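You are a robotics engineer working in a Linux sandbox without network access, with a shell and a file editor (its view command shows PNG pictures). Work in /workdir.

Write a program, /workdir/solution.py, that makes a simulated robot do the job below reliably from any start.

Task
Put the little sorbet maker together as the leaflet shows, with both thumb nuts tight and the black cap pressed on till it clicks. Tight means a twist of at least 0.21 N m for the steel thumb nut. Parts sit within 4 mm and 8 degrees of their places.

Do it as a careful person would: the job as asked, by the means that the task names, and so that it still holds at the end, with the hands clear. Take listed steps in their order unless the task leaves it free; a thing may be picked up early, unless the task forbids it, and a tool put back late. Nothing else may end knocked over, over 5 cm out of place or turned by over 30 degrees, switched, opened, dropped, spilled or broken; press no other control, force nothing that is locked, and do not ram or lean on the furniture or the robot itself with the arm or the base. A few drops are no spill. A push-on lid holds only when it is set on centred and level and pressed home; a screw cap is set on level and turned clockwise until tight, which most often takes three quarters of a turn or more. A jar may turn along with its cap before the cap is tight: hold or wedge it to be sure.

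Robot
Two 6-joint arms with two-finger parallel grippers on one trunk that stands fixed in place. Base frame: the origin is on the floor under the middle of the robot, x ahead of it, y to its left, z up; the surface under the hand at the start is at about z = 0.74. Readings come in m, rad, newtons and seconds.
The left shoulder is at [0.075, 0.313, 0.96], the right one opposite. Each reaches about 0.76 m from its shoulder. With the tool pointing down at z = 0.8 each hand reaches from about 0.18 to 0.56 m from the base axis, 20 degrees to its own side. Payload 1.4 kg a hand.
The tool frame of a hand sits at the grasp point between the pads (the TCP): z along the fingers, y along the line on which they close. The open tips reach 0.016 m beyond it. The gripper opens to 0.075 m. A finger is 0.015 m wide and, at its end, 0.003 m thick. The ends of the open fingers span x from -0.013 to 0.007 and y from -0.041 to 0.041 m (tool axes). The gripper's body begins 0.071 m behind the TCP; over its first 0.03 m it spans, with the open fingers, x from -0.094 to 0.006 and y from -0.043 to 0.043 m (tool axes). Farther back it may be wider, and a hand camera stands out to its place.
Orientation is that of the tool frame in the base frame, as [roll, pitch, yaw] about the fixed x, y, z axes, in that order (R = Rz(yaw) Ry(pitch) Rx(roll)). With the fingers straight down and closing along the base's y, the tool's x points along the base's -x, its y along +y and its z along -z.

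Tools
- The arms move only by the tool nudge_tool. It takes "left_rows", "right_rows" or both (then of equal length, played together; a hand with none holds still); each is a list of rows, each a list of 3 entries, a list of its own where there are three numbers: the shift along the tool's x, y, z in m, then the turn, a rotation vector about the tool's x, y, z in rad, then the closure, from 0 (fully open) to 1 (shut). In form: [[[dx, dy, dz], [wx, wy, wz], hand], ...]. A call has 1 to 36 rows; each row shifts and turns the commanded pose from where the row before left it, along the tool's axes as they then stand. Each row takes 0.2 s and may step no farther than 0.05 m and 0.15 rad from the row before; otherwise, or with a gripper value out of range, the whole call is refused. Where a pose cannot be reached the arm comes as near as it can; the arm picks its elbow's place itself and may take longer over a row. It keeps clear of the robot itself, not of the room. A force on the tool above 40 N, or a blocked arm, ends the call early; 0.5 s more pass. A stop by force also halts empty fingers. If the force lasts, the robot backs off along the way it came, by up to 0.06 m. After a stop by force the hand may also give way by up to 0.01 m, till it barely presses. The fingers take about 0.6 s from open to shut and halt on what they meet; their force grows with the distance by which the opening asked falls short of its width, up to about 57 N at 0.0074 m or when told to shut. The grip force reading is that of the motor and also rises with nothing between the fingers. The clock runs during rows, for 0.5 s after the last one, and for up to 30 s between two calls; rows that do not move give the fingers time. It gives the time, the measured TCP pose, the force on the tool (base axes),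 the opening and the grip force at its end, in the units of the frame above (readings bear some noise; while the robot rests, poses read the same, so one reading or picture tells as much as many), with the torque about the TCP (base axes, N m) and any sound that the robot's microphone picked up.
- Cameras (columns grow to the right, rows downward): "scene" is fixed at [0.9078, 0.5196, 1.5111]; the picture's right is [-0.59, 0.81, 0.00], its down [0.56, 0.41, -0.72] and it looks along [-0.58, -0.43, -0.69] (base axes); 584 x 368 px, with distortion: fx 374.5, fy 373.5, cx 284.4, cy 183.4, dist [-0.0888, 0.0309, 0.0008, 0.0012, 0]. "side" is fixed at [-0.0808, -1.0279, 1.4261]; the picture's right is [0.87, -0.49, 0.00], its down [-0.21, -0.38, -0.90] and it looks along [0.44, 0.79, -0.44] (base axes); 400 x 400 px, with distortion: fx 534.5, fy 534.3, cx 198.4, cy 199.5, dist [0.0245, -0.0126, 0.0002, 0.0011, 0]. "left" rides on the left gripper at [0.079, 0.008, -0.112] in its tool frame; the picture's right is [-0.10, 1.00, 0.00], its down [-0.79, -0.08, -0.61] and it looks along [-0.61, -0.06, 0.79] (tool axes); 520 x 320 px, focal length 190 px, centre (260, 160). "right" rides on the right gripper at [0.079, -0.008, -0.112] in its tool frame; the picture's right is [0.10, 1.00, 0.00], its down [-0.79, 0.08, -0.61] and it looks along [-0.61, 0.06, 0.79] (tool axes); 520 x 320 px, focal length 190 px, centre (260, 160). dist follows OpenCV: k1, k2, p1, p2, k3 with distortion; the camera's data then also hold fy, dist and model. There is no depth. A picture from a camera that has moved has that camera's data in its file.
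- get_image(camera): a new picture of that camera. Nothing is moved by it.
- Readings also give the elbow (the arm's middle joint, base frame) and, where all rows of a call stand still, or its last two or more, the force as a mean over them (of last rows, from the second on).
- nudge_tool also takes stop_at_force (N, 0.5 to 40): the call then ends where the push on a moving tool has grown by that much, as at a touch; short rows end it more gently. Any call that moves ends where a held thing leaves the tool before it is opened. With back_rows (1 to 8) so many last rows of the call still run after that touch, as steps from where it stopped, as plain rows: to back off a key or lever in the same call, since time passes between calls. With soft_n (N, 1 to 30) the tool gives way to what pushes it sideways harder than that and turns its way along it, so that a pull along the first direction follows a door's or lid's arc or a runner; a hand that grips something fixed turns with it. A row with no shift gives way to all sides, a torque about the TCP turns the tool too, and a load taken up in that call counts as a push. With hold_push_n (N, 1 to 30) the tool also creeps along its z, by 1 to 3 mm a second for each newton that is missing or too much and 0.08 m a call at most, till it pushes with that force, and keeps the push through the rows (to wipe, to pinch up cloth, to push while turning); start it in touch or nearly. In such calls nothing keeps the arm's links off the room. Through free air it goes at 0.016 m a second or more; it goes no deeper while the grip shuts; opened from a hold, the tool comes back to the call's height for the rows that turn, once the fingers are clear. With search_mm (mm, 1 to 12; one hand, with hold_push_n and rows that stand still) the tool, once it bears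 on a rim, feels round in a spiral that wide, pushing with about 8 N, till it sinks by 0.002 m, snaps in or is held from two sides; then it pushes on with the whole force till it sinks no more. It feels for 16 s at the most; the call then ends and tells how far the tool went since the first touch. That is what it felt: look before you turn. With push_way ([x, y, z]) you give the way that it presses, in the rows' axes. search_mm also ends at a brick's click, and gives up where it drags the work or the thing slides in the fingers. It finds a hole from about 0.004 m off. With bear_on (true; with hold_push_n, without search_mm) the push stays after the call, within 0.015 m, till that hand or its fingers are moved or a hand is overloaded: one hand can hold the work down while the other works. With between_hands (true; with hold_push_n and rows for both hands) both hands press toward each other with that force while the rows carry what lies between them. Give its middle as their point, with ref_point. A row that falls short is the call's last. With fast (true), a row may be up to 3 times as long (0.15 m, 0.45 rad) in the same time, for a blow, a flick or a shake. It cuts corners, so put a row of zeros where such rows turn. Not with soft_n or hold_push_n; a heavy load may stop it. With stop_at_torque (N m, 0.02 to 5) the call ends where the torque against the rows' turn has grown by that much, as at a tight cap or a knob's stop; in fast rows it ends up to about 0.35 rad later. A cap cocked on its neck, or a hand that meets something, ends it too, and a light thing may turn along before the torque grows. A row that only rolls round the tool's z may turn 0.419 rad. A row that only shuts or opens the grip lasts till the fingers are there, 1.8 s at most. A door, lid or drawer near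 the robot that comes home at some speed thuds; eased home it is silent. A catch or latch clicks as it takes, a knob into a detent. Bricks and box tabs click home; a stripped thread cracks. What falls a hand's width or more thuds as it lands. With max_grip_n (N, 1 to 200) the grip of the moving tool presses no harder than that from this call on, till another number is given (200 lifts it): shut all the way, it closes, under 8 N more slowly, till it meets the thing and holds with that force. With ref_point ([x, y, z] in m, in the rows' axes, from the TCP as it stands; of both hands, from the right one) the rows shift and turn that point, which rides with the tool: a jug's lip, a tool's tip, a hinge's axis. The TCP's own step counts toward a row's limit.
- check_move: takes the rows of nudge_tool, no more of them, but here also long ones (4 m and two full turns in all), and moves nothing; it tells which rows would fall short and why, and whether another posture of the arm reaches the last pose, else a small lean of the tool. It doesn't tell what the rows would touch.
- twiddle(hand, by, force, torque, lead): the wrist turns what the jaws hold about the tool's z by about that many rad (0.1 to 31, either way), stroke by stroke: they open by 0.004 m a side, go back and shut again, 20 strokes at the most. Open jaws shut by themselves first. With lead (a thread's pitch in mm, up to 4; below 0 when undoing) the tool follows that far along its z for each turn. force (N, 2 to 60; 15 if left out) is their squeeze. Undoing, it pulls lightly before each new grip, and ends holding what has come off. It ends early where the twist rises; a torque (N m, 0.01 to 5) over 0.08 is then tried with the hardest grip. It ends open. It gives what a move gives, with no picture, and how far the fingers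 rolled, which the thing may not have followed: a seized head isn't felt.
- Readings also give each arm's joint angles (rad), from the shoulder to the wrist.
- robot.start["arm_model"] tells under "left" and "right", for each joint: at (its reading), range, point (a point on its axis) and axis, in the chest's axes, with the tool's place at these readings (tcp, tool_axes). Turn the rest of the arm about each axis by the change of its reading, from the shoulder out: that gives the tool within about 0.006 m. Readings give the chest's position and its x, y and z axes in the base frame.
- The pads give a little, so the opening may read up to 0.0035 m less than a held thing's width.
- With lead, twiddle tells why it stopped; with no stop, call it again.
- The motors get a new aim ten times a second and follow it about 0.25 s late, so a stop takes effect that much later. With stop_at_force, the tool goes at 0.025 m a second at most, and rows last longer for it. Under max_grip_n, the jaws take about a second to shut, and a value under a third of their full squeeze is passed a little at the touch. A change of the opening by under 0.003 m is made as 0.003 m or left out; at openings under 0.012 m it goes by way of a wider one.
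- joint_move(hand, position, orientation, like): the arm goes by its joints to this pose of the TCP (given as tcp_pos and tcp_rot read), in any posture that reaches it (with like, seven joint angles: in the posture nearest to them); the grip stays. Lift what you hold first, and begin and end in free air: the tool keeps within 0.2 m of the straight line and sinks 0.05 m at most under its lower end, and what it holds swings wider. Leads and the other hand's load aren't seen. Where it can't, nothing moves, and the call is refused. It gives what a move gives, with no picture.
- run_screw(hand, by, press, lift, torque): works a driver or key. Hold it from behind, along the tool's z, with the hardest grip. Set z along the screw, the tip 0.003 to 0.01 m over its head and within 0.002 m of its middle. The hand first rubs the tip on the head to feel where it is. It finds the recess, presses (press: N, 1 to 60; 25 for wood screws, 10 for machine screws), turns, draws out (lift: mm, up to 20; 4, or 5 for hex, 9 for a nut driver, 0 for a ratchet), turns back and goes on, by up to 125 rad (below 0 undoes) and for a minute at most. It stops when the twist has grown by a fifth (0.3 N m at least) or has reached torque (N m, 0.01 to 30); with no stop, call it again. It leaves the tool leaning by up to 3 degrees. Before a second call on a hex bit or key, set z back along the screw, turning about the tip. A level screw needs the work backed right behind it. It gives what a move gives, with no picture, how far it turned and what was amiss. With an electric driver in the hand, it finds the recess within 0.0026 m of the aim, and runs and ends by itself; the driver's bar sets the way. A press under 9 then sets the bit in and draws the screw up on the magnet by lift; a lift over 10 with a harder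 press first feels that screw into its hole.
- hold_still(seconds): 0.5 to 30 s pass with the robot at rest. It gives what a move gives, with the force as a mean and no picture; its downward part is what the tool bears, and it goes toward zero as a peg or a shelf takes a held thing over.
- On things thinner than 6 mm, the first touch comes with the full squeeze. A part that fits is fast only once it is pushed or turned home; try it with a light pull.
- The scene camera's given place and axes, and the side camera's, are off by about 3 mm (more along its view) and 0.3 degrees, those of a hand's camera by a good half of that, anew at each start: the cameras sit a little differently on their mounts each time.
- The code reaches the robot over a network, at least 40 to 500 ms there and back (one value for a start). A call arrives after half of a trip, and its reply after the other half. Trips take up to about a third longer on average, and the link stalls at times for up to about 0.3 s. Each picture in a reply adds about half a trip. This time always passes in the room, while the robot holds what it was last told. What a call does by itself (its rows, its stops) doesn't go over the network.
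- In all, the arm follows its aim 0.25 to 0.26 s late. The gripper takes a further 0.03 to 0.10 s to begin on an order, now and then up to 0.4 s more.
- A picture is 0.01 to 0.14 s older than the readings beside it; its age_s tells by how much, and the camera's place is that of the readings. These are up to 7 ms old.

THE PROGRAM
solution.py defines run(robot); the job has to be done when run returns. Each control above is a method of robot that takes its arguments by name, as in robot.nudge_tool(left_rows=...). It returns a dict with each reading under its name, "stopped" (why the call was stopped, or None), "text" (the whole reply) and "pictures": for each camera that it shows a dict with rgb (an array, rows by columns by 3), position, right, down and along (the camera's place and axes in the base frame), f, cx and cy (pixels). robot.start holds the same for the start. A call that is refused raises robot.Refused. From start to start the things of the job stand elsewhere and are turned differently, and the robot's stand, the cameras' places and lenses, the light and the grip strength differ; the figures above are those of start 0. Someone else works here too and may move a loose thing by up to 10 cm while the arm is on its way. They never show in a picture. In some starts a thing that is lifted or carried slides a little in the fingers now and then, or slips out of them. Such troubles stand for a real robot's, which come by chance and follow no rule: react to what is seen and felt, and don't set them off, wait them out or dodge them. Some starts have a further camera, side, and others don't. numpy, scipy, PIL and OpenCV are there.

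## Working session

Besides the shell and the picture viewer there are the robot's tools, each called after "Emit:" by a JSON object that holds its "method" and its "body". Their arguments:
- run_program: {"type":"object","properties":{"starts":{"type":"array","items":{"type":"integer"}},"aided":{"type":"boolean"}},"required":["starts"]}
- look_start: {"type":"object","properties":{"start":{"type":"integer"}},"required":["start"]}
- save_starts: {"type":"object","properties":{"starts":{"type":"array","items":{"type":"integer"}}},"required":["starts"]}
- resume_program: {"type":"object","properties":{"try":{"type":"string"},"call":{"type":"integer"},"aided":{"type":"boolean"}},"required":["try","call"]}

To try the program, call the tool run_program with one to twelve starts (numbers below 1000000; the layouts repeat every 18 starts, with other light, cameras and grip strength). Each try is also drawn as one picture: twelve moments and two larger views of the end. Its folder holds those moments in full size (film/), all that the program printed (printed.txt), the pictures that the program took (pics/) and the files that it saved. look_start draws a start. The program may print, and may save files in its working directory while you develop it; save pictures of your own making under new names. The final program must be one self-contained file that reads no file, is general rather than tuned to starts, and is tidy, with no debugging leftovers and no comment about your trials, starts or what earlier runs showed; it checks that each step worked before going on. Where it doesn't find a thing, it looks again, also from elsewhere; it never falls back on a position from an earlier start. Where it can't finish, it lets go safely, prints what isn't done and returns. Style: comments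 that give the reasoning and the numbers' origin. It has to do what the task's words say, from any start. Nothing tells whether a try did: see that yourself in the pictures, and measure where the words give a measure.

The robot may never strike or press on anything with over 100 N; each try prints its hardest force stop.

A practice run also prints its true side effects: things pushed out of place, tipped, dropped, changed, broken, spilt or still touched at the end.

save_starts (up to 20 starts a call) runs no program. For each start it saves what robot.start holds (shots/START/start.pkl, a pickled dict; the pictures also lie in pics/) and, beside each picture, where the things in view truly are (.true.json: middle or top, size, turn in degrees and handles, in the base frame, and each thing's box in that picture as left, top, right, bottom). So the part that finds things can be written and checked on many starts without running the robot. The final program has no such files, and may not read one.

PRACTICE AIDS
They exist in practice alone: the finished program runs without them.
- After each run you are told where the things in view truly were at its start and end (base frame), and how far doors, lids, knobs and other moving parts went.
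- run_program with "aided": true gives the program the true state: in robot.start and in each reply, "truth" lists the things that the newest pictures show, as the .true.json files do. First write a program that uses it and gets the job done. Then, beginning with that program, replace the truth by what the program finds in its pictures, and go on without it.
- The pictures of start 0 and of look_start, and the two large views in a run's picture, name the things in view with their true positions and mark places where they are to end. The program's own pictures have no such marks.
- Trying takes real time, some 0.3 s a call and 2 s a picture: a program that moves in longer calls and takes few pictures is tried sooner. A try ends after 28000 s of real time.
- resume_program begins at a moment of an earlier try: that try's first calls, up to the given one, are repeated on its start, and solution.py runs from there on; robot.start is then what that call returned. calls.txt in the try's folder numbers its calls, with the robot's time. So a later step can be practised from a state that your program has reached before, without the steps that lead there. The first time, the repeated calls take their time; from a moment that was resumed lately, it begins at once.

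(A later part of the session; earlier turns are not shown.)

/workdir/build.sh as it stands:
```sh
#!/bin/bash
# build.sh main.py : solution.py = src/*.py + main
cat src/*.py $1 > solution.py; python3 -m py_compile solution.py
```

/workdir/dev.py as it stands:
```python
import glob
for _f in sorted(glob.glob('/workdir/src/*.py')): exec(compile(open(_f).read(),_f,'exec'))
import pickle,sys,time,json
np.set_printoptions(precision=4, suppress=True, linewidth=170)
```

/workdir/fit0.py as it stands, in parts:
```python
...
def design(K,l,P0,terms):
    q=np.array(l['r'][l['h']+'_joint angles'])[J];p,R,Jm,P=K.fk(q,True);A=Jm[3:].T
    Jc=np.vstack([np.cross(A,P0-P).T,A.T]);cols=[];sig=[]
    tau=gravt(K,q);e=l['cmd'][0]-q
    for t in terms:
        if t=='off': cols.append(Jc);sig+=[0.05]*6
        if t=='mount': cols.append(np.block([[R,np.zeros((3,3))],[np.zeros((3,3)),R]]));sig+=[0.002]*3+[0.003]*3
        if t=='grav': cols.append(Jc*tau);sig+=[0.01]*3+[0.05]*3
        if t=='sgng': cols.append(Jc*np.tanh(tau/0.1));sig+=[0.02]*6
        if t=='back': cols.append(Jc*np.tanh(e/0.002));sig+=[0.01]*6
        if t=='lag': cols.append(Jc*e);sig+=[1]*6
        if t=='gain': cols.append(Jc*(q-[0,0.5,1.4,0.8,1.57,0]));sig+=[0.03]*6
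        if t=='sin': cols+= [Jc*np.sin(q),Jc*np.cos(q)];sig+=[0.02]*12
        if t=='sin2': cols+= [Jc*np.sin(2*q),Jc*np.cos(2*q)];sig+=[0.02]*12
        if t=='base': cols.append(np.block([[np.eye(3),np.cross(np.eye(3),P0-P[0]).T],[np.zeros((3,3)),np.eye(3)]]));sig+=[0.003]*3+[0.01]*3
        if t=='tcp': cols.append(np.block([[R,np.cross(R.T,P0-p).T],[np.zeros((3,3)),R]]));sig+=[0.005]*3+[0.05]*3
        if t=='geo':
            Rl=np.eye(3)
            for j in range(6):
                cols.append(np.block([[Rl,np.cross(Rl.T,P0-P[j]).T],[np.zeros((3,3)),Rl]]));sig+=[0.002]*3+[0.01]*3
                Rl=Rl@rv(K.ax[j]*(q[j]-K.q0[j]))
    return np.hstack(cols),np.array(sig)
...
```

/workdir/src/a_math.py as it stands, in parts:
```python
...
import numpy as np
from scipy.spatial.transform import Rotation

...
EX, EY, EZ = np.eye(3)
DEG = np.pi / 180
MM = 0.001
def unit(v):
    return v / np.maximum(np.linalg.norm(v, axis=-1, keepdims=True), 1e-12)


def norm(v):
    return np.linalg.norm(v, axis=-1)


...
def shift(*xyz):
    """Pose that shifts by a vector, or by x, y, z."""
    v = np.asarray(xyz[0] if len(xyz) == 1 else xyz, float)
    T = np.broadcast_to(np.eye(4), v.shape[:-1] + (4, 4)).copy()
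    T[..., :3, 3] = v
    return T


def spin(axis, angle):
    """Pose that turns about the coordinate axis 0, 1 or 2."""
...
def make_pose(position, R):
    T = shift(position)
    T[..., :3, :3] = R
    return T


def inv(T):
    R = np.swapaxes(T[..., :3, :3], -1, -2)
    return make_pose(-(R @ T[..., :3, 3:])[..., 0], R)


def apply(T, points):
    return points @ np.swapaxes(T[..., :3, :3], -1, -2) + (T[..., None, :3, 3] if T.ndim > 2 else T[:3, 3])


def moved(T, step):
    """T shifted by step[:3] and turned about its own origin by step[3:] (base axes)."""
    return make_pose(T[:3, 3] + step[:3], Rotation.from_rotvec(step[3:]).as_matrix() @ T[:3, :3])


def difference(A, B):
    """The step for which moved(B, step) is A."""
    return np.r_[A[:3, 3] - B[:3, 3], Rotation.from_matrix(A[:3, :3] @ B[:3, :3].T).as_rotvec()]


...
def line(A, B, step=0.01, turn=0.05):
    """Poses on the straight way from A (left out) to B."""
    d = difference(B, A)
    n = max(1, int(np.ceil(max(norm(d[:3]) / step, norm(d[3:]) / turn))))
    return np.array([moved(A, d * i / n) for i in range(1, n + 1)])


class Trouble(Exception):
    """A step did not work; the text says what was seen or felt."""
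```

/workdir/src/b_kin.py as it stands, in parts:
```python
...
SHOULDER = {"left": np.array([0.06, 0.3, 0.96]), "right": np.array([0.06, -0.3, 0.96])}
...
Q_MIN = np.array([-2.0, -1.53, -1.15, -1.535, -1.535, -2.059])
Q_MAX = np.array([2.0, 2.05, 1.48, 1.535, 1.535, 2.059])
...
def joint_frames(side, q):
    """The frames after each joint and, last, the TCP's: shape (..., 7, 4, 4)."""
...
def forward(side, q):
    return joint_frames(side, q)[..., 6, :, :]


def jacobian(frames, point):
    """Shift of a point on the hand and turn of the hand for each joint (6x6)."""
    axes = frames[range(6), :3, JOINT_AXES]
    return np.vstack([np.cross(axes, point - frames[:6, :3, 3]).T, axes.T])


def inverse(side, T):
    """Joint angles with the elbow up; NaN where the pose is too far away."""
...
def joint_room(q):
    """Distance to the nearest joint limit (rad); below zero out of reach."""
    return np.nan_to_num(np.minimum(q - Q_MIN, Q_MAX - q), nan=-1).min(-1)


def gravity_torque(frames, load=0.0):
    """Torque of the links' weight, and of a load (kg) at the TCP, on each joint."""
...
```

```bash
cd /workdir
cat > src/c_arm.py <<'E'

# ----------------------------------------------------------------------------
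# One arm: its readings, its calibration and the rows that move it.
# ----------------------------------------------------------------------------
# How far a moving joint trails its command, and half the play of its gear
# (rad); both measured by moving single joints to and fro under the camera.
FRICTION_LAG = np.array([5.0, 10.0, 10.0, 8.0, 7.5, 5.0]) * 1e-3
GEAR_PLAY = np.array([2.8, 0.65, 0.3, 0.2, 0.8, 0.8]) * 1e-3
Q_MIDDLE = np.array([0, 0.5, -0.2, 0.8, 0, 0])
# Unknowns of the calibration with their expected value and spread: joint
# offsets, sag per N m, scale errors of the joints, the place of the arm's foot
# and that of the camera on its mount.
OFFSET, SAG, SCALE, FOOT, MOUNT = (slice(6 * i, 6 * i + 6) for i in range(5))
ERROR_MEAN = np.zeros(30)
ERROR_MEAN[SAG] = [0, 0.001, 0.001, 0.005, 0.015, 0.02]
ERROR_SPREAD = np.r_[[0.005, 0.02, 0.02, 0.05, 0.03, 0.07], [1e-6, 0.001, 0.0015, 0.004, 0.012, 0.03],
                     [0.001, 0.012, 0.004, 0.004, 0.006, 0.001], [0.002] * 3 + [0.002] * 3,
                     [0.0018] * 3 + [0.002] * 3]
FULL_OPENING = 0.075


def camera_pose(picture):
    u, _, vt = np.linalg.svd(np.array([picture[axis] for axis in ("right", "down", "along")]).T)
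    return make_pose(picture["position"], u @ vt)


def camera_mount(side):
    """The hand camera's pose in the tool frame, as the readings have it."""
    sign = 1 if side == "left" else -1
    R = Rotation.from_euler("xyz", [-37.77, 0, 90 + sign * 5.6], degrees=True).as_matrix()
    return make_pose([0.0792, sign * 0.0072, -0.112], R)


class Arm:
    def __init__(self, robot, side):
        self.robot, self.side = robot, side
        self.errors = ERROR_MEAN.copy()
        self.way = np.zeros(6)      # each joint's last direction of travel, -1 to 1
        self.play = np.zeros(6)     # where each gear stands in its play, -1 to 1
        self.bias = np.zeros(6)     # command less reading, apart from friction
        self.closure, self.load = 0.0, 0.0
        self.read(robot.start)
        self.aim = forward(side, self.q)    # the commanded pose, which no reading tells
        self.goal = self.q.copy()           # the joint angles that the command should give

    def read(self, reply):
        side = self.side
        R = Rotation.from_euler("xyz", reply[side + "_tcp_rot"]).as_matrix()
        self.q = inverse(side, make_pose(reply[side + "_tcp_pos"], R))
        self.opening = reply[side + "_opening"]
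        self.force = np.array(reply[side + "_ft_force"])
        self.torque = np.array(reply[side + "_ft_torque"])
        self.reply = reply

    def true_frames(self, q, play, load):
        """Joint frames with the calibration's corrections applied."""
        e = self.errors
        torque = gravity_torque(joint_frames(self.side, q), load)
        frames = joint_frames(self.side, q + e[OFFSET] + e[SAG] * torque + e[SCALE] * (q - Q_MIDDLE)
                              - GEAR_PLAY * play)
        foot = shift(SHOULDER[self.side])
        return moved(foot, e[FOOT]) @ inv(foot) @ frames

    def mount(self):
        return moved(camera_mount(self.side), self.errors[MOUNT])

    @property
    def pose(self):
        """Where the TCP truly is."""
        return self.true_frames(self.q, self.play, self.load)[6]

    @property
    def target(self):
        """Where the TCP was last sent."""
        return self.true_frames(self.goal, self.play, self.load)[6]

    def solve(self, T, play=0.0):
        """The joint readings at which the TCP truly is at T."""
        q = inverse(self.side, T)
        for _ in range(3):
            if np.isnan(q).any():
                raise Trouble("a pose is out of reach")
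            q = inverse(self.side, forward(self.side, q) @ inv(self.true_frames(q, play, self.load)[6]) @ T)
        if not joint_room(q) >= 0:
            raise Trouble("a pose is out of reach")
        return q

    def rows(self, path, push=0.0):
        """Rows that lead the joints through path, ahead of it by their friction."""
        rows = []
        for q in path:
            change = q - self.goal
            self.way = np.clip(self.way + change / 0.003, -1, 1)
            self.play = np.clip(self.play + change / GEAR_PLAY, -1, 1)
            self.goal = q
            command = np.clip(q + self.bias + FRICTION_LAG * self.way + push, Q_MIN, Q_MAX)
            for aim in line(self.aim, forward(self.side, command), 0.048, 0.145):
                step = difference(inv(self.aim) @ aim, np.eye(4))
                rows.append([step[:3].tolist(), step[3:].tolist(), float(self.closure)])
                self.aim = aim
        return rows

    def follow(self, path, push=0.0, **options):
        """Play a joint path, 0.2 s a point."""
        rows = self.rows(path, push)
        for first in range(0, len(rows), 36):
            self.read(self.robot.nudge_tool(**{self.side + "_rows": rows[first:first + 36]}, **options))
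            if self.reply["stopped"]:
                break
        return self.reply

    def learn(self, share=0.6):
        """In free air, take what the joints still miss into the next commands."""
        self.bias += share * np.clip(self.goal - self.q, -0.08, 0.08)

    def glide(self, q, pace=0.09):
        """Straight joint move that starts and ends gently."""
        n = int(np.ceil(1.5 * np.abs(q - self.goal).max() / pace)) + 1
        s = np.arange(1, n + 1) / n
        self.follow(self.goal + np.outer(s * s * (3 - 2 * s), q - self.goal))

E
cat > src/d_view.py <<'E'

# ----------------------------------------------------------------------------
# Pictures of the hand cameras, and the calibration of the arms from them.
# ----------------------------------------------------------------------------
def gripper_corners(opening):
    """Corners of the two fingers and of the gripper's body (tool frame)."""
    finger = np.array([[0.001, 0, 0.017], [-0.004, 0, 0.017], [-0.001, 0.002, 0.017], [0.008, 0, -0.001],
                       [-0.014, 0, 0], [0.007, 0.016, -0.026], [0.007, 0.033, -0.069], [0.007, 0, -0.069],
                       [-0.06, 0, -0.069], [-0.06, 0.033, -0.069]]) + [0, opening / 2, 0]
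    body = np.array(list(itertools.product([-0.094, 0.007], [-0.045, 0.045], [-0.069, -0.105])))
    return [finger, finger * [1, -1, 1], body]


class View:
    """A picture of a hand's camera, with the state of the arm when it was taken."""

    def __init__(self, arm, picture):
        self.arm, self.rgb, self.f = arm, picture["rgb"], picture["f"]
        # Array indices count from the middle of the first pixel.
        self.centre = np.array([picture["cx"], picture["cy"]]) - 0.5
        self.q = inverse(arm.side, camera_pose(picture) @ inv(camera_mount(arm.side)))
        self.play, self.load, self.opening = arm.play.copy(), arm.load, arm.opening
        self.place()

    def place(self, rest=np.zeros(6)):
        """Set the camera's pose from the calibration and a small rest beyond it."""
        self.frames = self.arm.true_frames(self.q, self.play, self.load)
        self.camera = moved(self.frames[6] @ self.arm.mount(), rest)
        self.tool = self.camera @ inv(self.arm.mount())

    def by_errors(self):
        """Derivative of the camera's pose by the arm's calibration unknowns."""
        position, R = self.camera[:3, 3], self.tool[:3, :3]
        joints = jacobian(self.frames, position)
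        foot = np.eye(6)
        foot[:3, 3:] = np.cross(np.eye(3), position - SHOULDER[self.arm.side]).T
        return np.hstack([joints, joints * gravity_torque(self.frames, self.load), joints * (self.q - Q_MIDDLE),
                          foot, np.kron(np.eye(2), R)])

    def project(self, points):
        """Pixels and depths of points in the base frame."""
        c = (points - self.camera[:3, 3]) @ self.camera[:3, :3]
        return c[..., :2] / np.maximum(c[..., 2:], 1e-3) * self.f + self.centre, c[..., 2]

    def rays(self, pixels):
        c = np.concatenate([(pixels - self.centre) / self.f, np.ones(pixels.shape[:-1] + (1,))], -1)
        return unit(c @ self.camera[:3, :3].T)

    def by_point(self, points):
        """Derivative of the pixels by the points: shape (n, 2, 3)."""
        R = self.camera[:3, :3]
        c = (points - self.camera[:3, 3]) @ R
        z = np.maximum(c[:, 2], 1e-3)[:, None, None]
        return self.f / z * (R.T[None, :2] - c[:, :2, None] / z * R[:, 2])

    def free_mask(self, margin):
        """Nonzero where the hand's own gripper does not cover the picture."""
        mask = np.full(self.rgb.shape[:2], 255, np.uint8)
        for corners in gripper_corners(self.opening):
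            pixels = self.project(apply(self.tool, corners))[0]
            cv2.fillConvexPoly(mask, cv2.convexHull(np.round(pixels).astype(np.int32)), 0)
        mask[280:, 150:370] = 0     # the wrist behind the body
        return cv2.erode(mask, cv2.getStructuringElement(cv2.MORPH_ELLIPSE, (2 * margin + 1,) * 2))


def find_features(view):
    sift = cv2.SIFT_create(1500, contrastThreshold=0.02, enable_precise_upscale=True)
    keys, codes = sift.detectAndCompute(cv2.cvtColor(view.rgb, cv2.COLOR_RGB2GRAY), view.free_mask(9))
    return np.array([key.pt for key in keys]), np.sqrt(codes / codes.sum(1, keepdims=True))


def match_features(a, b, features_a, features_b, gate):
    """Index pairs of like features whose rays pass each other within gate (rad)."""
    (pixels_a, codes_a), (pixels_b, codes_b) = features_a, features_b
    rays_a, rays_b = a.rays(pixels_a), b.rays(pixels_b)
    base = unit(b.camera[:3, 3] - a.camera[:3, 3])
    possible = ((np.abs(unit(np.cross(base, rays_a)) @ rays_b.T) < gate) & (rays_a @ rays_b.T > 0.5)
                & ((rays_a @ base)[:, None] - rays_b @ base > -gate))
    cost = np.where(possible, 2 - 2 * codes_a @ codes_b.T, 4)
    best, second = np.partition(cost, 1, axis=1)[:, :2].T
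    partner = cost.argmin(1)
    i = np.flatnonzero((best < 0.64 * second) & (best < 0.22) & (cost.argmin(0)[partner] == np.arange(len(cost))))
    j = partner[i]
    if gate > 0.05:
        # While the poses are still degrees off, the pairs must agree among themselves.
        if len(i) < 15:
            return i[:0], j[:0]
        _, agree = cv2.findEssentialMat((pixels_a[i] - a.centre) / a.f, (pixels_b[j] - b.centre) / b.f, np.eye(3),
                                        cv2.USAC_ACCURATE, 0.999, 0.8 / a.f)
        keep = agree[:, 0] > 0 if agree is not None and agree.sum() >= 12 else np.zeros(len(i), bool)
        i, j = i[keep], j[keep]
    return i, j


def feature_tracks(views, features, gate):
    """Features that show the same point: view index, point index and pixel of each."""
    starts = np.cumsum([0] + [len(pixels) for pixels, _ in features])
    links = [np.zeros((0, 2), int)]
    for m, n in itertools.combinations(range(len(views)), 2):
        if views[m].camera[:3, 2] @ views[n].camera[:3, 2] > 0.4:
            i, j = match_features(views[m], views[n], features[m], features[n], gate)
            links.append(np.c_[i + starts[m], j + starts[n]])
    links = np.vstack(links)
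    graph = sparse.coo_matrix((np.ones(len(links)), links.T), shape=(starts[-1],) * 2)
    count, point = connected_components(graph, directed=False)
    view = np.repeat(np.arange(len(views)), np.diff(starts))
    size = np.bincount(point)
    distinct = np.bincount(np.unique(point * len(views) + view) // len(views), minlength=count)
    keep = (size[point] >= 2) & (distinct[point] == size[point])
    return view[keep], np.unique(point[keep], return_inverse=True)[1], np.vstack([f[0] for f in features])[keep]


def feature_equations(views, tracks, scale):
    """Normal equations for the cameras' poses, the points triangulated and taken out."""
    view, point, pixels = tracks
    count = point.max() + 1
    origin = np.array([v.camera[:3, 3] for v in views])[view]

    def per_point(values):
        total = np.zeros((count,) + values.shape[1:])
        np.add.at(total, point, values)
        return total

    rays, miss, by_point = np.zeros((len(view), 3)), np.zeros((len(view), 2)), np.zeros((len(view), 2, 3))
    for k, v in enumerate(views):
        rays[view == k] = v.rays(pixels[view == k])
    across = np.eye(3) - rays[:, :, None] * rays[:, None]
    points = np.linalg.solve(per_point(across) + 1e-7 * np.eye(3), per_point(across @ origin[..., None]))[..., 0]
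    depth = np.zeros(len(view))
    for repeat in range(3):
        for k, v in enumerate(views):
            own = view == k
            seen, depth[own] = v.project(points[point[own]])
            miss[own], by_point[own] = seen - pixels[own], v.by_point(points[point[own]])
        in_front = per_point(1.0 * ((depth < 0.08) | (depth > 20)))[point] == 0
        weight = in_front / (1 + (miss ** 2).sum(1) / scale ** 2) ** 2 / 0.3 ** 2
        weighted = np.swapaxes(by_point, 1, 2) * weight[:, None, None]
        spread = np.linalg.inv(per_point(weighted @ by_point) + 0.01 * np.eye(3))
        step = -(spread @ per_point(weighted @ miss[..., None]))[..., 0]
        if repeat < 2:
            points += step
    miss += (by_point @ step[point][..., None])[..., 0]
    by_camera = np.concatenate([-by_point, np.cross(by_point, (points[point] - origin)[:, None])], 2)
    weighted = np.swapaxes(by_camera, 1, 2) * weight[:, None, None]
    coupling = np.zeros((len(views), 6, count, 3))
    coupling[view, :, point, :] = weighted @ by_point
    coupling = coupling.reshape(-1, count, 3)
    H = -np.einsum("apj,pjk->apk", coupling, spread).reshape(len(coupling), -1) @ coupling.reshape(len(coupling), -1).T
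    g = np.zeros(6 * len(views))
    for k in range(len(views)):
        own, block = view == k, slice(6 * k, 6 * k + 6)
        H[block, block] += (weighted[own] @ by_camera[own]).sum(0)
        g[block] = (weighted[own] @ miss[own][..., None]).sum(0)[:, 0]
    return H, g, in_front & (norm(miss) < 0.7)

E
sed -i 's/^from scipy.spatial.transform import Rotation/from scipy import sparse\nfrom scipy.sparse.csgraph import connected_components\nfrom scipy.spatial.transform import Rotation/' src/a_math.py
cat > t2.py <<'E'
import pickle
def hand_pose(p,az,pitch,roll=0): return shift(np.array(p,float))@spin(2,az)@spin(1,-pitch)@spin(2,roll)@spin(1,np.pi)
def run(robot):
    A={h:Arm(robot,h) for h in('left','right')}; log=[]
    tr={}
    for t in robot.start['truth']: tr.setdefault(t['name'],[]).append(np.array(t['centre']))
    def pic(a,tag,cam=None):
        a=cam or a
        p=robot.get_image(camera=a.side)['pictures'][a.side]
        log.append(dict(h=a.side,tag=tag,pic=p,play=a.play.copy(),opening=a.opening,q={h:A[h].q.copy() for h in A},op={h:A[h].opening for h in A}))
    def go(a,T,zmin):
        q=inverse(a.side,T)
        if joint_room(q)<0.06: return False
        path=a.goal+np.outer(np.linspace(0,1,20),q-a.goal)
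        F=forward(a.side,path)
        if F[:,2,3].min()<zmin: return False
        import copy; b=copy.copy(a); rows=b.rows(path[1:])
        if len(rows)>36 or 'every' not in robot.check_move(**{a.side+'_rows':rows})['text']: return False
        a.glide(q); a.learn(0.3); return True
    park={h:hand_pose([0.26,sg*0.48,1.03],sg*0.5,0.3) for h,sg in(('left',1),('right',-1))}
    for h in A: print(go(A[h],park[h],0.98))
    def orbit(h,tag,c,ztip,azs,pitches,zsafe):
        a=A[h]; az0=np.arctan2(c[1]-SHOULDER[h][1],c[0]-0.06)
        up=hand_pose([c[0]-0.03*np.cos(az0),c[1]-0.03*np.sin(az0),1.04],az0,0.75)
        go(a,up,min(zsafe,a.pose[2,3]-0.01)); n=0
        for pit in pitches:
            for az in azs:
                # target 22 degrees above the optical axis, TCP at height ztip
                T=hand_pose([0,0,0],az0+az,pit); C=T@camera_mount(h); d=C[:3,:3]@unit(np.array([0,-0.4,1]))
                dist=max(0.15,(ztip+C[2,3]-c[2])/-d[2])
                if dist>0.33: continue
                T=shift(c-d*dist-C[:3,3])@T
                if go(a,T,ztip-0.012): pic(a,tag); n+=1
            azs=azs[::-1]
        print(tag,n,go(a,up,ztip-0.012))
    P=tr['little sorbet pail'][0]; L,R='left','right'
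    azs=[-1.2,-0.6,0,0.6,1.2]
    orbit(L,'nut',tr['steel thumb nut'][0],0.83,[-0.7,0,0.7],[0,0.45,0.8],1.0)
    orbit(L,'crank',tr['little crank'][0],0.85,azs,[0.1,0.7],1.0)
    orbit(L,'bridge',tr['iron bridge'][0],0.85,[-0.6,0,0.6],[0.2,0.6],1.0)
    orbit(L,'cap',tr['shaft cap'][0],0.82,[0.0,0.7],[0.0,0.6],1.0)
    orbit(L,'pail',P+[0,0,0.05],0.98,[-0.5,0,0.5],[0.3,0.7],1.0)
    orbit(L,'stud',P+[0,0.098,0.09],0.965,[-0.6,0,0.6],[0.4,0.9],1.0)
    go(A[L],hand_pose([0.36,0.2,1.05],-0.3,0.6),0.98)
    orbit(R,'lid',tr['can lid'][0],0.86,[-0.5,0,0.5],[0.0,0.5],1.0)
    orbit(R,'can',tr['little cream can'][0]+[0,0,0.05],0.97,[-0.3,0.3],[0.3,0.7],1.0)
    orbit(R,'shaft',tr['little dasher'][0]+[0,0,0.08],0.965,[-0.8,0,0.8],[0.4,0.9],1.0)
    orbit(R,'pail',P+[0,0,0.05],0.98,[-0.5,0,0.5],[0.3,0.7],1.0)
    # the hands as seen by each other, at several openings
    print(go(A[L],hand_pose([0.40,0.10,1.04],0,0.7),0.98))
    for az,p in((1.2,[0.38,-0.12,1.1]),(0.8,[0.3,-0.1,1.14]),(1.5,[0.42,-0.1,1.02])):
        if go(A[R],hand_pose(p,az,0.9),0.98): pic(A[R],'hand')
    for c in(0.5,1.0):
        A[L].closure=c; A[L].follow([A[L].goal]*3); pic(A[L],'fingers'); pic(A[R],'hand')
    pickle.dump((robot.start,log),open('log.pkl','wb'))
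E
./build.sh t2.py
```

```text
(no output)
```

Emit:
{"method": "run_program", "body": {"starts": [17,12], "aided": true}}

```text
start 17: the program ran to its end; ended at 374 s after 235 calls; force stops 0; side effects: none; picture: runs/009_start17/film.png
truly, at the start (base frame, m): little sorbet pail middle [0.452, 0.017, 0.838], turned -94.0 degrees; little cream can middle [0.498, -0.209, 0.807], turned -9.0 degrees; little dasher middle [0.475, -0.329, 0.838], turned -157.0 degrees; can lid middle [0.346, -0.185, 0.753], turned 121.0 degrees; iron bridge middle [0.445, 0.29, 0.76], turned -124.0 degrees; little crank middle [0.306, -0.03, 0.769], turned -73.0 degrees; steel thumb nut middle [0.294, 0.316, 0.749], turned -6.0 degrees; steel thumb nut middle [0.287, 0.255, 0.749], turned -169.0 degrees; shaft cap middle [0.302, 0.121, 0.75], turned -174.0 degrees; brass column middle [0.368, 0.495, 0.79], turned -90.0 degrees; sorbet maker leaflet middle [0.679, 0.217, 0.873], turned -90.0 degrees
truly, at the end (base frame, m): little sorbet pail middle [0.444, 0.017, 0.838], turned -98.0 degrees; little cream can middle [0.498, -0.209, 0.807], turned -9.0 degrees; little dasher middle [0.475, -0.329, 0.838], turned -157.0 degrees; can lid middle [0.346, -0.185, 0.753], turned 121.0 degrees; iron bridge middle [0.445, 0.29, 0.76], turned -124.0 degrees; little crank middle [0.306, -0.03, 0.769], turned -73.0 degrees; steel thumb nut middle [0.294, 0.316, 0.749], turned -6.0 degrees; steel thumb nut middle [0.287, 0.255, 0.749], turned -169.0 degrees; shaft cap middle [0.275, 0.053, 0.75], turned -173.0 degrees; jalousie leaflet middle [0.681, -0.207, 0.873], turned 90.0 degrees; sorbet maker leaflet middle [0.679, 0.217, 0.873], turned -90.0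 degrees
True
True
nut 7 True
crank 10 True
bridge 6 True
cap 4 True
pail 5 True
stud 6 True
lid 6 True
can 4 True
shaft 6 True
pail 3 True
True

start 12: the program ran to its end; ended at 384 s after 231 calls; force stops 0; side effects: none; picture: runs/009_start12/film.png
truly, at the start (base frame, m): little sorbet pail middle [0.479, 0.015, 0.838], turned -10.0 degrees; little cream can middle [0.542, -0.178, 0.807], turned -107.0 degrees; little dasher middle [0.538, -0.321, 0.838], turned 91.0 degrees; can lid middle [0.405, -0.173, 0.753], turned -108.0 degrees; iron bridge middle [0.565, 0.277, 0.766], turned -90.0 degrees; little crank middle [0.505, 0.251, 0.781], turned -118.0 degrees; steel thumb nut middle [0.5, 0.395, 0.757], turned -15.0 degrees; steel thumb nut middle [0.432, 0.241, 0.757], turned 55.0 degrees; shaft cap middle [0.354, 0.288, 0.75], turned 70.0 degrees; brass column middle [0.418, 0.495, 0.79], turned -90.0 degrees; roof knob middle [0.418, 0.54, 0.763], turned -90.0 degrees; feeder flower middle [0.418, 0.58, 0.763], turned -90.0 degrees; sorbet maker leaflet middle [0.729, 0.217, 0.873], turned -90.0 degrees
truly, at the end (base frame, m): little sorbet pail middle [0.479, 0.015, 0.838], turned -10.0 degrees; little cream can middle [0.542, -0.178, 0.807], turned -107.0 degrees; little dasher middle [0.538, -0.321, 0.838], turned 91.0 degrees; can lid middle [0.405, -0.173, 0.753], turned -108.0 degrees; iron bridge middle [0.565, 0.277, 0.766], turned -90.0 degrees; little crank middle [0.505, 0.251, 0.781], turned -118.0 degrees; steel thumb nut middle [0.5, 0.395, 0.757], turned -15.0 degrees; steel thumb nut middle [0.432, 0.241, 0.757], turned 55.0 degrees; shaft cap middle [0.354, 0.288, 0.75], turned 70.0 degrees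; jalousie leaflet middle [0.731, -0.207, 0.873], turned 90.0 degrees; sorbet maker leaflet middle [0.729, 0.217, 0.873], turned -90.0 degrees
True
True
nut 8 True
crank 10 True
bridge 6 True
cap 4 True
pail 3 True
stud 6 True
lid 6 True
can 4 True
shaft 6 True
pail 3 True
True
```

```bash
cd /workdir
cat >> src/d_view.py <<'E'

# What the calibration leaves unexplained in a single picture's pose (m, rad).
VIEW_SPREAD = np.array([0.4 * MM] * 3 + [0.0008] * 3)


def calibrate(arms, views, features):
    """Fit both arms' error models to the features that the pictures share.

    Returns the number of features in each picture that agree with the result.
    """
    size = len(ERROR_MEAN)
    mean = np.r_[np.tile(ERROR_MEAN, len(arms)), np.zeros(6 * len(views))]
    stiffness = np.r_[np.tile(ERROR_SPREAD, len(arms)), np.tile(VIEW_SPREAD, len(views))] ** -2
    x = np.r_[np.concatenate([arm.errors for arm in arms]), np.zeros(6 * len(views))]
    # The first matches allow for the 6 degrees by which the readings may be off.
    for gate, scales in ((0.14, (8, 6, 4, 3, 2, 1.5, 1, 1)), (0.008, (1, 0.8, 0.8, 0.8))):
        tracks = feature_tracks(views, features, gate)
        if len(tracks[0]) < 50:
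            return np.zeros(len(views), int)
        for scale in scales:
            H, g, good = feature_equations(views, tracks, scale)
            A = np.hstack([np.zeros((6 * len(views), size * len(arms))), np.eye(6 * len(views))])
            for k, view in enumerate(views):
                first = size * arms.index(view.arm)
                A[6 * k:6 * k + 6, first:first + size] = view.by_errors()
            x = x - np.linalg.solve(A.T @ H @ A + np.diag(stiffness), A.T @ g + stiffness * (x - mean))
            for k, arm in enumerate(arms):
                arm.errors = x[size * k:size * k + size]
            for view, rest in zip(views, x[size * len(arms):].reshape(-1, 6)):
                view.rest = rest
                view.place(rest)
    return np.bincount(tracks[0][good], minlength=len(views))

E
cat > devlib.py <<'E'
from dev import *
import types,os
def arms_of(st):
    rb=types.SimpleNamespace(start=st); return {h:Arm(rb,h) for h in('left','right')}
def load9(path):
    st,log=pickle.load(open(path,'rb')); A=arms_of(st); V=[]
    for l in log:
        a=A[l['h']]
        if 'cmd' in l:
            a.read(l['r']); a.play=np.sign(l['cmd'][0]-np.array(l['r'][l['h']+'_joint angles'])[[0,1,3,4,5,6]])*([-1,1,1,1,1,-1] if l['h']=='left' else [1,1,1,1,-1,1])
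        else: a.play=l['play']; a.opening=l['opening']
        v=View(a,l['pic']); v.tag=l.get('tag',''); v.l=l; V.append(v)
    return st,A,V
def calibrated(path,redo=False):
    st,A,V=load9(path); c=path.replace('log.pkl','cal.pkl')
    if redo or not os.path.exists(c):
        t=time.time();n=calibrate(list(A.values()),V,[find_features(v) for v in V]); print(path,time.time()-t,n)
        pickle.dump(([a.errors for a in A.values()],[v.rest for v in V]),open(c,'wb'))
    e,r=pickle.load(open(c,'rb'))
    for a,x in zip(A.values(),e): a.errors=x
    for v,x in zip(V,r): v.rest=x; v.place(x)
    return st,A,V
def truth(st):
    tr={}
    for t in st['truth']: tr.setdefault(t['name'],[]).append(t)
    return tr
E
python3 - <<'E'
from devlib import *
for p in ['runs/009_start12','runs/009_start17','runs/005_start1']:
    st,A,V=calibrated(p+'/log.pkl',True)
    print(np.hstack([a.errors.reshape(5,6) for a in A.values()])*1000); print(np.std([v.rest for v in V],0)*1000)
E
```

```text
runs/009_start12/log.pkl 11.618664979934692 [ 44  39  59  86  57  62  86  72  57  94  65  92  66  84 129  76 139  66  90  57 108 155  59 142  59  51  75  51 157 156 112 119 170 111 155 155 113  38  35  23  30  40
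  79 159  64 108 173  73 133  49  56 120  89  89 111  75  98 112 262 205 263 195 259]
[[ -9.2769   9.8968   5.7726 -25.0484   7.1049   6.8526  -8.0256  10.9406  -3.2751  44.0018   8.8857   2.5805]
 [ -0.       0.809   -0.0067   4.1128  14.5589  20.216    0.       0.8899   0.6425   6.3745  16.0711  20.9959]
 [  2.034   -1.9002  -1.235   -1.3986  -0.6268  -0.7955   0.6591  -3.1971  -1.3331  -1.9323  -0.5921   0.3049]
 [ -4.6136   0.1991   1.8161   0.5827   0.1008  -1.4843   4.6137  -0.2001  -1.816   -1.6723  -0.1008  -1.2841]
 [  2.7498   1.3574  -1.7053   0.8785  -2.3149  -0.1847  -0.8971   0.9302   1.4884   2.6228   2.6434  -0.1355]]
[0.2651 0.2622 0.2526 0.5266 0.4615 0.6889]
runs/009_start17/log.pkl 19.71239686012268 [ 59  52  69  90  70 103  92  18  29  53  65  36  57  88 109  62  16  88  52 114 127  64  78  75  43  41 114 217 263 182 186 111 157 231 149 142 183 183 166 110  98 107
 103 186 320 151 161 332 209 296 121 108 194 214 162 198 137 240 234 465 306 484 313 490]
[[ -1.5066  -1.5317  18.7382  -5.246   15.6305 -13.6198  -3.8497  13.4164   6.8111   3.8961  36.4341  26.0024]
 [ -0.       1.3098  -1.6271   8.0987  -3.8938  31.238    0.       0.6284   1.0051   6.1667  13.5669  19.839 ]
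 [ -0.4539  -7.5117  -0.9161   1.0179  -3.9187  -2.6807   0.6646  -0.5276  -1.5923  -1.1077  -0.5742  -0.719 ]
 [ -1.4272   2.8297  -0.0301  -1.1423   5.1604  -0.2409   1.4269  -2.8315   0.0304   1.1605  -5.1605  -0.6157]
 [ -1.4686   0.1325   1.4013   5.1164   0.7911  -0.0409   0.6683  -0.2001  -1.2729   1.8246   1.2765   0.0468]]
[0.4817 0.5572 0.5321 1.0389 0.7474 1.356 ]
runs/005_start1/log.pkl 17.677037239074707 [203 175 270 238 237 301 286 190 273 291 253 176 172 152 249 173 216 287 236 174 272 257 234 201 231 246 151 208 153 168 122 202  85 162 156 208 106  61 172 110  98 206
 219 179 203 136 159 150 143 199 104 213]
[[12.7827  3.3972 -7.4285 72.2868  9.3568 42.4923  6.5887  5.3968 -5.3582 -0.6447 17.0411 98.9217]
 [-0.      0.9545  0.453   4.9252 16.0648 36.7921 -0.      1.3579  1.1348  6.6283 17.0324 25.8499]
 [ 0.4526 -1.7699  0.625   0.6652 -1.2514 -0.0624  0.4407 -4.5163  0.9679  3.0463 -0.5499 -0.1194]
 [ 5.165   1.811  -1.6025 -0.3405  3.9217  2.0452 -5.1664 -1.8123  1.6029  1.3023 -3.922   1.0542]
 [-1.4491 -1.3607  0.4291  2.6678 -2.2018  0.231  -0.4023 -1.9857  0.2525 -1.0509  0.648   0.3828]]
[0.3352 0.258  0.2821 0.564  0.4482 0.4979]
```

```bash
cd /workdir; cat > src/e_shape.py <<'E'

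# ----------------------------------------------------------------------------
# Shapes: the edges that a picture should show of a thing, and what it hides.
# ----------------------------------------------------------------------------
class Shape:
    """A thing made of turned and prismatic pieces; sizes are given in mm."""

    def __init__(self, name, spacing=1.5):
        self.name, self.spacing = name, spacing * MM
        self.points, self.tangents = np.zeros((0, 3)), np.zeros((0, 3))
        self.walls, self.discs, self.blocks = [], [], []

    def add(self, points, tangents):
        self.points = np.vstack([self.points, points])
        self.tangents = np.vstack([self.tangents, np.broadcast_to(tangents, points.shape)])
        return self

    def shares(self, length):
        n = max(2, round(length / self.spacing))
        return (np.arange(n) + 0.5) / n

    def edge(self, a, b):
        a, b = np.array(a) * MM, np.array(b) * MM
        return self.add(a + np.outer(self.shares(norm(b - a)), b - a), unit(b - a))

    def outline(self, corners, z):
        for a, b in zip(corners, np.roll(corners, -1, 0)):
            self.edge([*a, z], [*b, z])
        return self

    def circle(self, radius, z, at=(0, 0)):
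        angle = 2 * np.pi * self.shares(2 * np.pi * radius * MM)
        ring = np.c_[np.cos(angle), np.sin(angle), 0 * angle]
        return self.add((radius * ring + [*at, z]) * MM, np.cross(EZ, ring))

    def turned(self, profile, at=(0, 0), smooth=()):
        """A piece turned about z from (radius, z) points; smooth ones show no edge."""
        for i, (radius, z) in enumerate(profile):
            if radius > 0 and i not in smooth:
                self.circle(radius, z, at)
        for (r0, z0), (r1, z1) in itertools.pairwise(np.array(profile) * MM):
            (self.discs if z0 == z1 else self.walls).append((np.array([*at, 0]) * MM, r0, z0, r1, z1))
        return self

    def prism(self, corners, z0, z1):
        self.outline(corners, z0).outline(corners, z1)
        for corner in corners:
            self.edge([*corner, z0], [*corner, z1])
        return self.block(np.array([[*corner, z] for corner in corners for z in (z0, z1)]) * MM)

    def box(self, x, y, z):
        return self.prism(rectangle(x, y), *z)

    def block(self, corners):
        """A convex piece (m) that hides things but adds no edges."""
        self.blocks.append(np.unique(ConvexHull(corners).equations.round(6), axis=0))
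        return self

    def edges_from(self, eye):
        """Sharp edges and the outlines of round walls as seen from eye (own frame)."""
        points, tangents = [self.points], [self.tangents]
        for at, r0, z0, r1, z1 in self.walls:
            x, y, z = eye - at
            share = (r0 + (r1 - r0) * (z - z0) / (z1 - z0)) / np.hypot(x, y)
            if z1 > z0 and abs(share) < 1:
                for angle in np.arctan2(y, x) + np.arccos(share) * np.array([-1, 1]):
                    out = np.array([np.cos(angle), np.sin(angle), 0])
                    a, b = at + r0 * out + z0 * EZ, at + r1 * out + z1 * EZ
                    points.append(a + np.outer(self.shares(norm(b - a)), b - a))
                    tangents.append(np.broadcast_to(unit(b - a), points[-1].shape))
        return np.vstack(points), np.vstack(tangents)

    def hides(self, eye, points):
        """Which points lie behind this shape as seen from eye (own frame)."""
        ray = points - eye
        end = 1 - 1.2 * MM / norm(ray)      # a point on the surface does not hide itself
        hidden = np.zeros(len(points), bool)
        with np.errstate(divide="ignore", invalid="ignore"):
            for at, r0, z0, r1, z1 in self.walls:
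                e, slope = eye - at, (r1 - r0) / (z1 - z0)
                radius = r0 + slope * (e[2] - z0)
                a = ray[:, 0] ** 2 + ray[:, 1] ** 2 - (slope * ray[:, 2]) ** 2
                b = ray[:, :2] @ e[:2] - radius * slope * ray[:, 2]
                root = np.sqrt(b * b - a * (e[:2] @ e[:2] - radius ** 2))
                for t in ((-b - root) / a, (-b + root) / a):
                    z = e[2] + t * ray[:, 2]
                    hidden |= (t > 0) & (t < end) & ((z - z0) * (z - z1) < 0)
            for at, r0, z, r1, _ in self.discs:
                t = (z - eye[2]) / ray[:, 2]
                radius = norm((eye - at + t[:, None] * ray)[:, :2])
                hidden |= (t > 0) & (t < end) & ((radius - r0) * (radius - r1) < 0)
            for faces in self.blocks:
                speed = ray @ faces[:, :3].T
                t = -(faces[:, :3] @ eye + faces[:, 3] + 0.1 * MM) / speed
                hidden |= np.where(speed < 0, t, 0).max(1) < np.minimum(np.where(speed >= 0, t, 1).min(1), end)
        return hidden


def rectangle(x, y):
    """Corners from two ranges; a single number is a width about zero."""
    (x0, x1), (y0, y1) = ((-v / 2, v / 2) if np.isscalar(v) else v for v in (x, y))
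    return np.array([[x0, y0], [x1, y0], [x1, y1], [x0, y1]])


def hexagon(across_flats):
    angle = np.arange(6) * 60 * DEG
    return across_flats / np.sqrt(3) * np.c_[np.cos(angle), np.sin(angle)]


class Body:
    """A shape at a pose, with the spread (m, rad; base axes) that the pose may have."""

    def __init__(self, shape, pose, spread=None):
        self.shape, self.pose, self.spread = shape, pose, spread
        self.score = 0.0

    @property
    def position(self):
        return self.pose[:3, 3]


def visible_edges(view, body, others):
    """Edge points of body in sight: points, pixels, normals in the picture, weights."""
    eye = view.camera[:3, 3]
    points, tangents = body.shape.edges_from(apply(inv(body.pose), eye))
    points, tangents = apply(body.pose, points), tangents @ body.pose[:3, :3].T
    pixels, depth = view.project(points)
    keep = (depth > 0.02) & (sample(view.clear, pixels) > 0.99)
    for other in [body, *others, *view.blockers]:
        if keep.any():
            back = inv(other.pose)
            keep[keep] = ~other.shape.hides(apply(back, eye), apply(back, points[keep]))
    points, pixels = points[keep], pixels[keep]
    along = (view.by_point(points) @ tangents[keep][..., None])[..., 0]
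    # Points that crowd in the picture tell no more than one every 3 pixels would.
    weights = np.minimum(norm(along) * body.shape.spacing / 3, 1)
    return points, pixels, unit(along)[:, ::-1] * [1, -1], weights


def sample(image, pixels):
    """Bilinear look-up; zero outside the picture."""
    flat = pixels.reshape(-1, 2).astype(np.float32)
    grid = np.pad(flat, ((0, -len(flat) % 1024 or 1024), (0, 0))).reshape(-1, 1024, 2)
    values = cv2.remap(image, grid, None, cv2.INTER_LINEAR)
    return values.reshape(-1, *image.shape[2:])[:len(flat)].reshape(pixels.shape[:-1] + image.shape[2:])

E
cat > src/g_fit.py <<'E'

# ----------------------------------------------------------------------------
# Fitting shapes to pictures. Most parts are bright steel that mirrors the room,
# so only edges count, whichever side of them is the lighter.
# ----------------------------------------------------------------------------
def edge_offsets(view, pixels, normals, reach):
    """For each point the likeliest edge across it: its offset (px) and strength (0 to 1)."""
    steps = np.arange(-np.ceil(2.5 * reach + 1.5), np.ceil(2.5 * reach + 1.5) + 0.1, 0.5)
    sideways = np.array([-1.0, 0, 1])[:, None, None, None] * (normals[:, ::-1] * [1, -1])[:, None]
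    profile = sample(view.colour, pixels[:, None] + steps[:, None] * normals[:, None] + sideways).mean(0)
    slope, steps = norm(profile[:, 2:] - profile[:, :-2]), steps[2:-2]
    before, middle, after = slope[:, :-2], slope[:, 1:-1], slope[:, 2:]
    strength = middle ** 2 / (middle ** 2 + view.faint ** 2) * ((middle > before) & (middle >= after))
    # A strong edge has a weak halo beside it, which must not be taken for one.
    strength *= np.minimum(1, 2 * middle / (maximum_filter1d(middle, 11, axis=1) + 1e-6)) ** 2
    pick = np.arange(len(pixels)), (strength * np.exp(-0.5 * (steps / reach) ** 2)).argmax(1)
    fine = 0.25 * (after - before)[pick] / np.maximum((2 * middle - before - after)[pick], 1e-6)
    return steps[pick[1]] + np.clip(fine, -0.25, 0.25), strength[pick]


def fit(views, bodies, others=(), reaches=(3, 2, 1.5, 1, 1, 0.8), loose=()):
    """Move the bodies till their edges lie on those in the pictures.

    The cameras may give a little too, those of the views in loose by more. Each
    body gets a score (the share of its edges that is seen where it should be),
    the number of edge points in sight and the uncertainty of its pose.
    """
    spread = np.concatenate([b.spread for b in bodies] + [VIEW_SPREAD * (4 if v in loose else 1) for v in views])
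    stiffness, expected = np.asarray(spread, float) ** -2, [b.pose for b in bodies]
    rests = np.zeros((len(views), 6))
    for reach in reaches:
        H = np.diag(stiffness)
        g = stiffness * np.r_[np.concatenate([difference(b.pose, T) for b, T in zip(bodies, expected)]), rests.ravel()]
        found, total = np.zeros(len(bodies)), np.zeros(len(bodies))
        for (i, body), (k, view) in itertools.product(enumerate(bodies), enumerate(views)):
            points, pixels, normals, weights = visible_edges(view, body, [b for b in (*bodies, *others) if b is not body])
            if len(points) == 0:
                continue
            offset, strength = edge_offsets(view, pixels, normals, reach)
            found[i] += weights @ (strength * np.exp(-0.5 * (offset / 0.7) ** 2))
            total[i] += weights.sum()
            weights = weights * strength / (1 + (offset / reach) ** 2) ** 2 / (0.5 * reach) ** 2
            by_point = (normals[:, None] @ view.by_point(points))[:, 0]
            J = np.c_[by_point, np.cross(points - body.position, by_point),
                      -by_point, -np.cross(points - view.camera[:3, 3], by_point)]
            index = np.r_[6 * i:6 * i + 6, 6 * (len(bodies) + k):6 * (len(bodies) + k) + 6]
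            H[np.ix_(index, index)] += J.T * weights @ J
            g[index] -= J.T @ (weights * offset)
        covariance = np.linalg.inv(H)
        steps = -(covariance @ g).reshape(-1, 6)
        for i, body in enumerate(bodies):
            body.pose = moved(body.pose, steps[i])
            body.score, body.seen = found[i] / (total[i] + 3), total[i]
            body.doubt = np.sqrt(np.diag(covariance)[6 * i:6 * i + 6])
        rests += steps[len(bodies):]
        for view, rest in zip(views, rests):
            view.place(rest)
    cameras = [view.camera for view in views]
    for view in views:
        view.place()
    return cameras

E
python3 - <<'E'
import re
s=open('src/d_view.py').read()
s=s.replace("""arm.load, arm.opening
        self.place()
""","""arm.load, arm.opening
        self.place()
        self.blockers = []
        self.clear = cv2.erode(self.free_mask(4), np.ones((5, 5)), borderValue=0) / np.float32(255)
        # Lightness and colour; the colour counts extra, as green on grey differs in little else.
        smooth = cv2.GaussianBlur(self.rgb.astype(np.float32), (0, 0), 0.6)
        self.colour = cv2.cvtColor(smooth, cv2.COLOR_RGB2YCrCb) * np.float32([1, 1.5, 1.5])
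        self.faint = 5.0        # step in colour per pixel at which an edge counts half
""")
s=s.replace("""            for view, rest in zip(views, x[size * len(arms):].reshape(-1, 6)):
                view.rest = rest
""","""            for view, rest in zip(views, x[size * len(arms):].reshape(-1, 6)):
                view.rest = rest
""")
open('src/d_view.py','w').write(s)
s=open('src/a_math.py').read()
s=s.replace("from scipy.sparse.csgraph import connected_components\n","from scipy.ndimage import maximum_filter1d\nfrom scipy.sparse.csgraph import connected_components\nfrom scipy.spatial import ConvexHull\n")
open('src/a_math.py','w').write(s)
s=open('src/c_arm.py').read()
s=s.replace("[0.005, 0.02, 0.02, 0.05, 0.03, 0.07]","[0.02, 0.02, 0.02, 0.05, 0.03, 0.07]").replace("[0.002] * 3 + [0.002] * 3,","[0.0007] * 3 + [0.001] * 3,").replace("[0.001, 0.012, 0.004, 0.004, 0.006, 0.001]","[0.001, 0.004, 0.002, 0.002, 0.002, 0.001]")
open('src/c_arm.py','w').write(s)
E
cat >> devlib.py <<'E'
def overlay(view,bodies,scale=4,box=None,others=(),draw=True,pad=10,size=None):
    im=view.rgb[...,::-1]; P=[visible_edges(view,b,[o for o in (*bodies,*others) if o is not b])[1] for b in bodies]
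    if box is None:
        a=np.vstack(P) if sum(map(len,P)) else np.array([[0,0],[519,319]]); lo=np.maximum(a.min(0)-pad,0).astype(int); hi=np.minimum(a.max(0)+pad,[520,320]).astype(int)
    else: lo,hi=np.array(box[:2]),np.array(box[2:])
    if size: scale=size/max(hi-lo)
    im=cv2.resize(im[lo[1]:hi[1],lo[0]:hi[0]],None,fx=scale,fy=scale,interpolation=cv2.INTER_CUBIC)
    if draw:
        for p,c in zip(P,[(255,0,255),(255,255,0),(0,255,255),(0,0,255)]*5):
            for u in (p-lo+0.5)*scale-0.5: cv2.circle(im,tuple(np.round(u*4).astype(int)),3,c,-1,cv2.LINE_AA,2)
    return cv2.rotate(im,cv2.ROTATE_180)
def montage(ims,cols,path='tmp/a.png'):
    H=max(i.shape[0] for i in ims);W=max(i.shape[1] for i in ims)
    ims=[cv2.copyMakeBorder(i,0,H-i.shape[0],0,W-i.shape[1],0) for i in ims]
    while len(ims)%cols: ims.append(np.zeros_like(ims[0]))
    cv2.imwrite(path,np.vstack([np.hstack(ims[i:i+cols]) for i in range(0,len(ims),cols)]))
def crop(view,c,r,size=400):
    u,d=view.project(np.array(c)); k=r/d*view.f
    M=np.array([[-2*k/size,0,u[0]+k],[0,-2*k/size,u[1]+k]])
    return cv2.warpAffine(view.rgb[...,::-1],M,(size,size),flags=cv2.INTER_CUBIC|cv2.WARP_INVERSE_MAP)
E
python3 - <<'E'
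from devlib import *
for p in ['runs/009_start17','runs/005_start1','runs/009_start12']:
    st,A,V=calibrated(p+'/log.pkl',True)
    print(np.hstack([a.errors.reshape(5,6) for a in A.values()])*1000); print(np.std([v.rest for v in V],0)*1000)
tr=truth(st);P=np.array(tr['little sorbet pail'][0]['centre']);D=np.array(tr['little dasher'][0]['centre'])
ims=[crop(v,P+[0,0.0,0.09]+[-0.098,0.017,0],0.035) for v in V if v.tag=='stud'][2:]+[crop(v,D+[0,0,0.08],0.03) for v in V if v.tag=='shaft'][2:]
st,A,V=calibrated('runs/009_start17/log.pkl');tr=truth(st);P=np.array(tr['little sorbet pail'][0]['centre']);D=np.array(tr['little dasher'][0]['centre'])
ims+=[crop(v,P+[0.0,0.098,0.085],0.03) for v in V if v.tag=='stud'][2:]+[crop(v,D+[0,0,0.08],0.03) for v in V if v.tag=='shaft'][2:]
montage(ims,4)
E
```

```text
runs/009_start17/log.pkl 19.758626222610474 [ 60  53  67  88  68 104  91  19  28  53  66  39  58  90 108  62  15  90  51 114 128  64  79  77  40  39 115 216 262 186 187 109 158 231 151 141 183 183 163 110 100 103
 101 186 324 150 163 331 210 297 122 107 198 215 161 201 137 240 233 459 306 482 315 489]
[[ -6.3684   1.193   17.3841  -5.6784  15.5251 -13.1728 -10.0047  10.6746   9.9409   3.515   36.2419  25.7547]
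 [ -0.       1.0026  -1.2009   8.1874   2.257   29.0382   0.       0.6295   0.6695   7.3129  14.5886  19.6952]
 [ -0.5637  -5.0401  -1.0592   0.9398  -1.2542  -2.8326   0.6005   0.2538  -1.6335  -1.0702  -0.1915  -0.7836]
 [ -0.0332   2.0947   0.0111  -0.9632   3.8238  -0.0159   0.0332  -2.0949  -0.0111   0.9496  -3.8238  -0.0249]
 [ -1.4461   0.1714   1.5235   5.4938   1.0827  -0.0392   0.7044  -0.4258  -1.1837   1.5478   1.0564   0.081 ]]
[0.4775 0.572  0.5172 1.089  0.7477 1.3774]
runs/005_start1/log.pkl 18.575732946395874 [204 175 268 237 237 303 286 191 271 293 252 176 173 152 249 172 216 288 238 173 271 258 235 201 232 246 152 208 152 168 122 204  85 162 155 207 106  61 173 110  99 206
 219 177 203 136 161 150 144 198 104 213]
[[ 31.4194   4.6112  -7.6415  74.0328   9.2833  42.5783  24.0187   8.1722 -11.5665   7.2467  17.0602  98.8743]
 [ -0.       0.7103   0.5056   4.3477  18.2035  37.3519  -0.       0.9356   1.1835   5.3135  17.7959  26.6547]
 [  0.378   -0.687   -0.3625  -0.3361  -0.4608  -0.0772   0.4499  -1.6619   0.2513   1.0218  -0.0543  -0.1593]
 [  0.1131   1.3398  -0.7745  -0.3054   3.4051   0.0786  -0.1133  -1.34     0.7746   1.2538  -3.4052   0.06  ]
 [ -1.5331  -1.3651   0.4472   2.7377  -2.1879   0.2284  -0.6413  -2.0025  -0.0259  -1.0405   0.632    0.389 ]]
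[0.3549 0.2623 0.281  0.6037 0.4539 0.5032]
runs/009_start12/log.pkl 13.438011169433594 [ 43  39  59  87  56  65  86  72  57  94  65  92  66  84 129  77 141  66  91  56 108 153  59 142  58  51  75  51 157 155 113 119 169 112 155 157 113  39  34  22  30  40
  79 159  64 108 171  71 133  51  57 120  89  90 112  76  98 112 269 202 266 194 262]
[[-26.8008  10.0733   4.243  -24.4421   7.1193   6.951  -25.2722  13.2142  -1.4866  40.4855   8.6503   2.8238]
 [ -0.       0.845    0.0384   4.1979  15.1319  20.1722   0.       0.6505   0.8918   7.2802  16.927   20.964 ]
 [  2.0322  -1.674   -0.4571  -0.7402  -0.2032  -0.7931   0.8447  -0.1708  -0.401   -0.8548  -0.1384   0.389 ]
 [ -0.1063   0.3067   0.819    0.5308   0.0545  -0.067    0.1063  -0.3069  -0.819   -1.5336  -0.0545  -0.0632]
 [  2.6985   1.3975  -1.8739   0.9386  -2.1847  -0.1922  -0.1497   1.1408   2.0995   2.6777   2.6118  -0.1752]]
[0.2754 0.2619 0.2666 0.5258 0.4531 0.6912]
```

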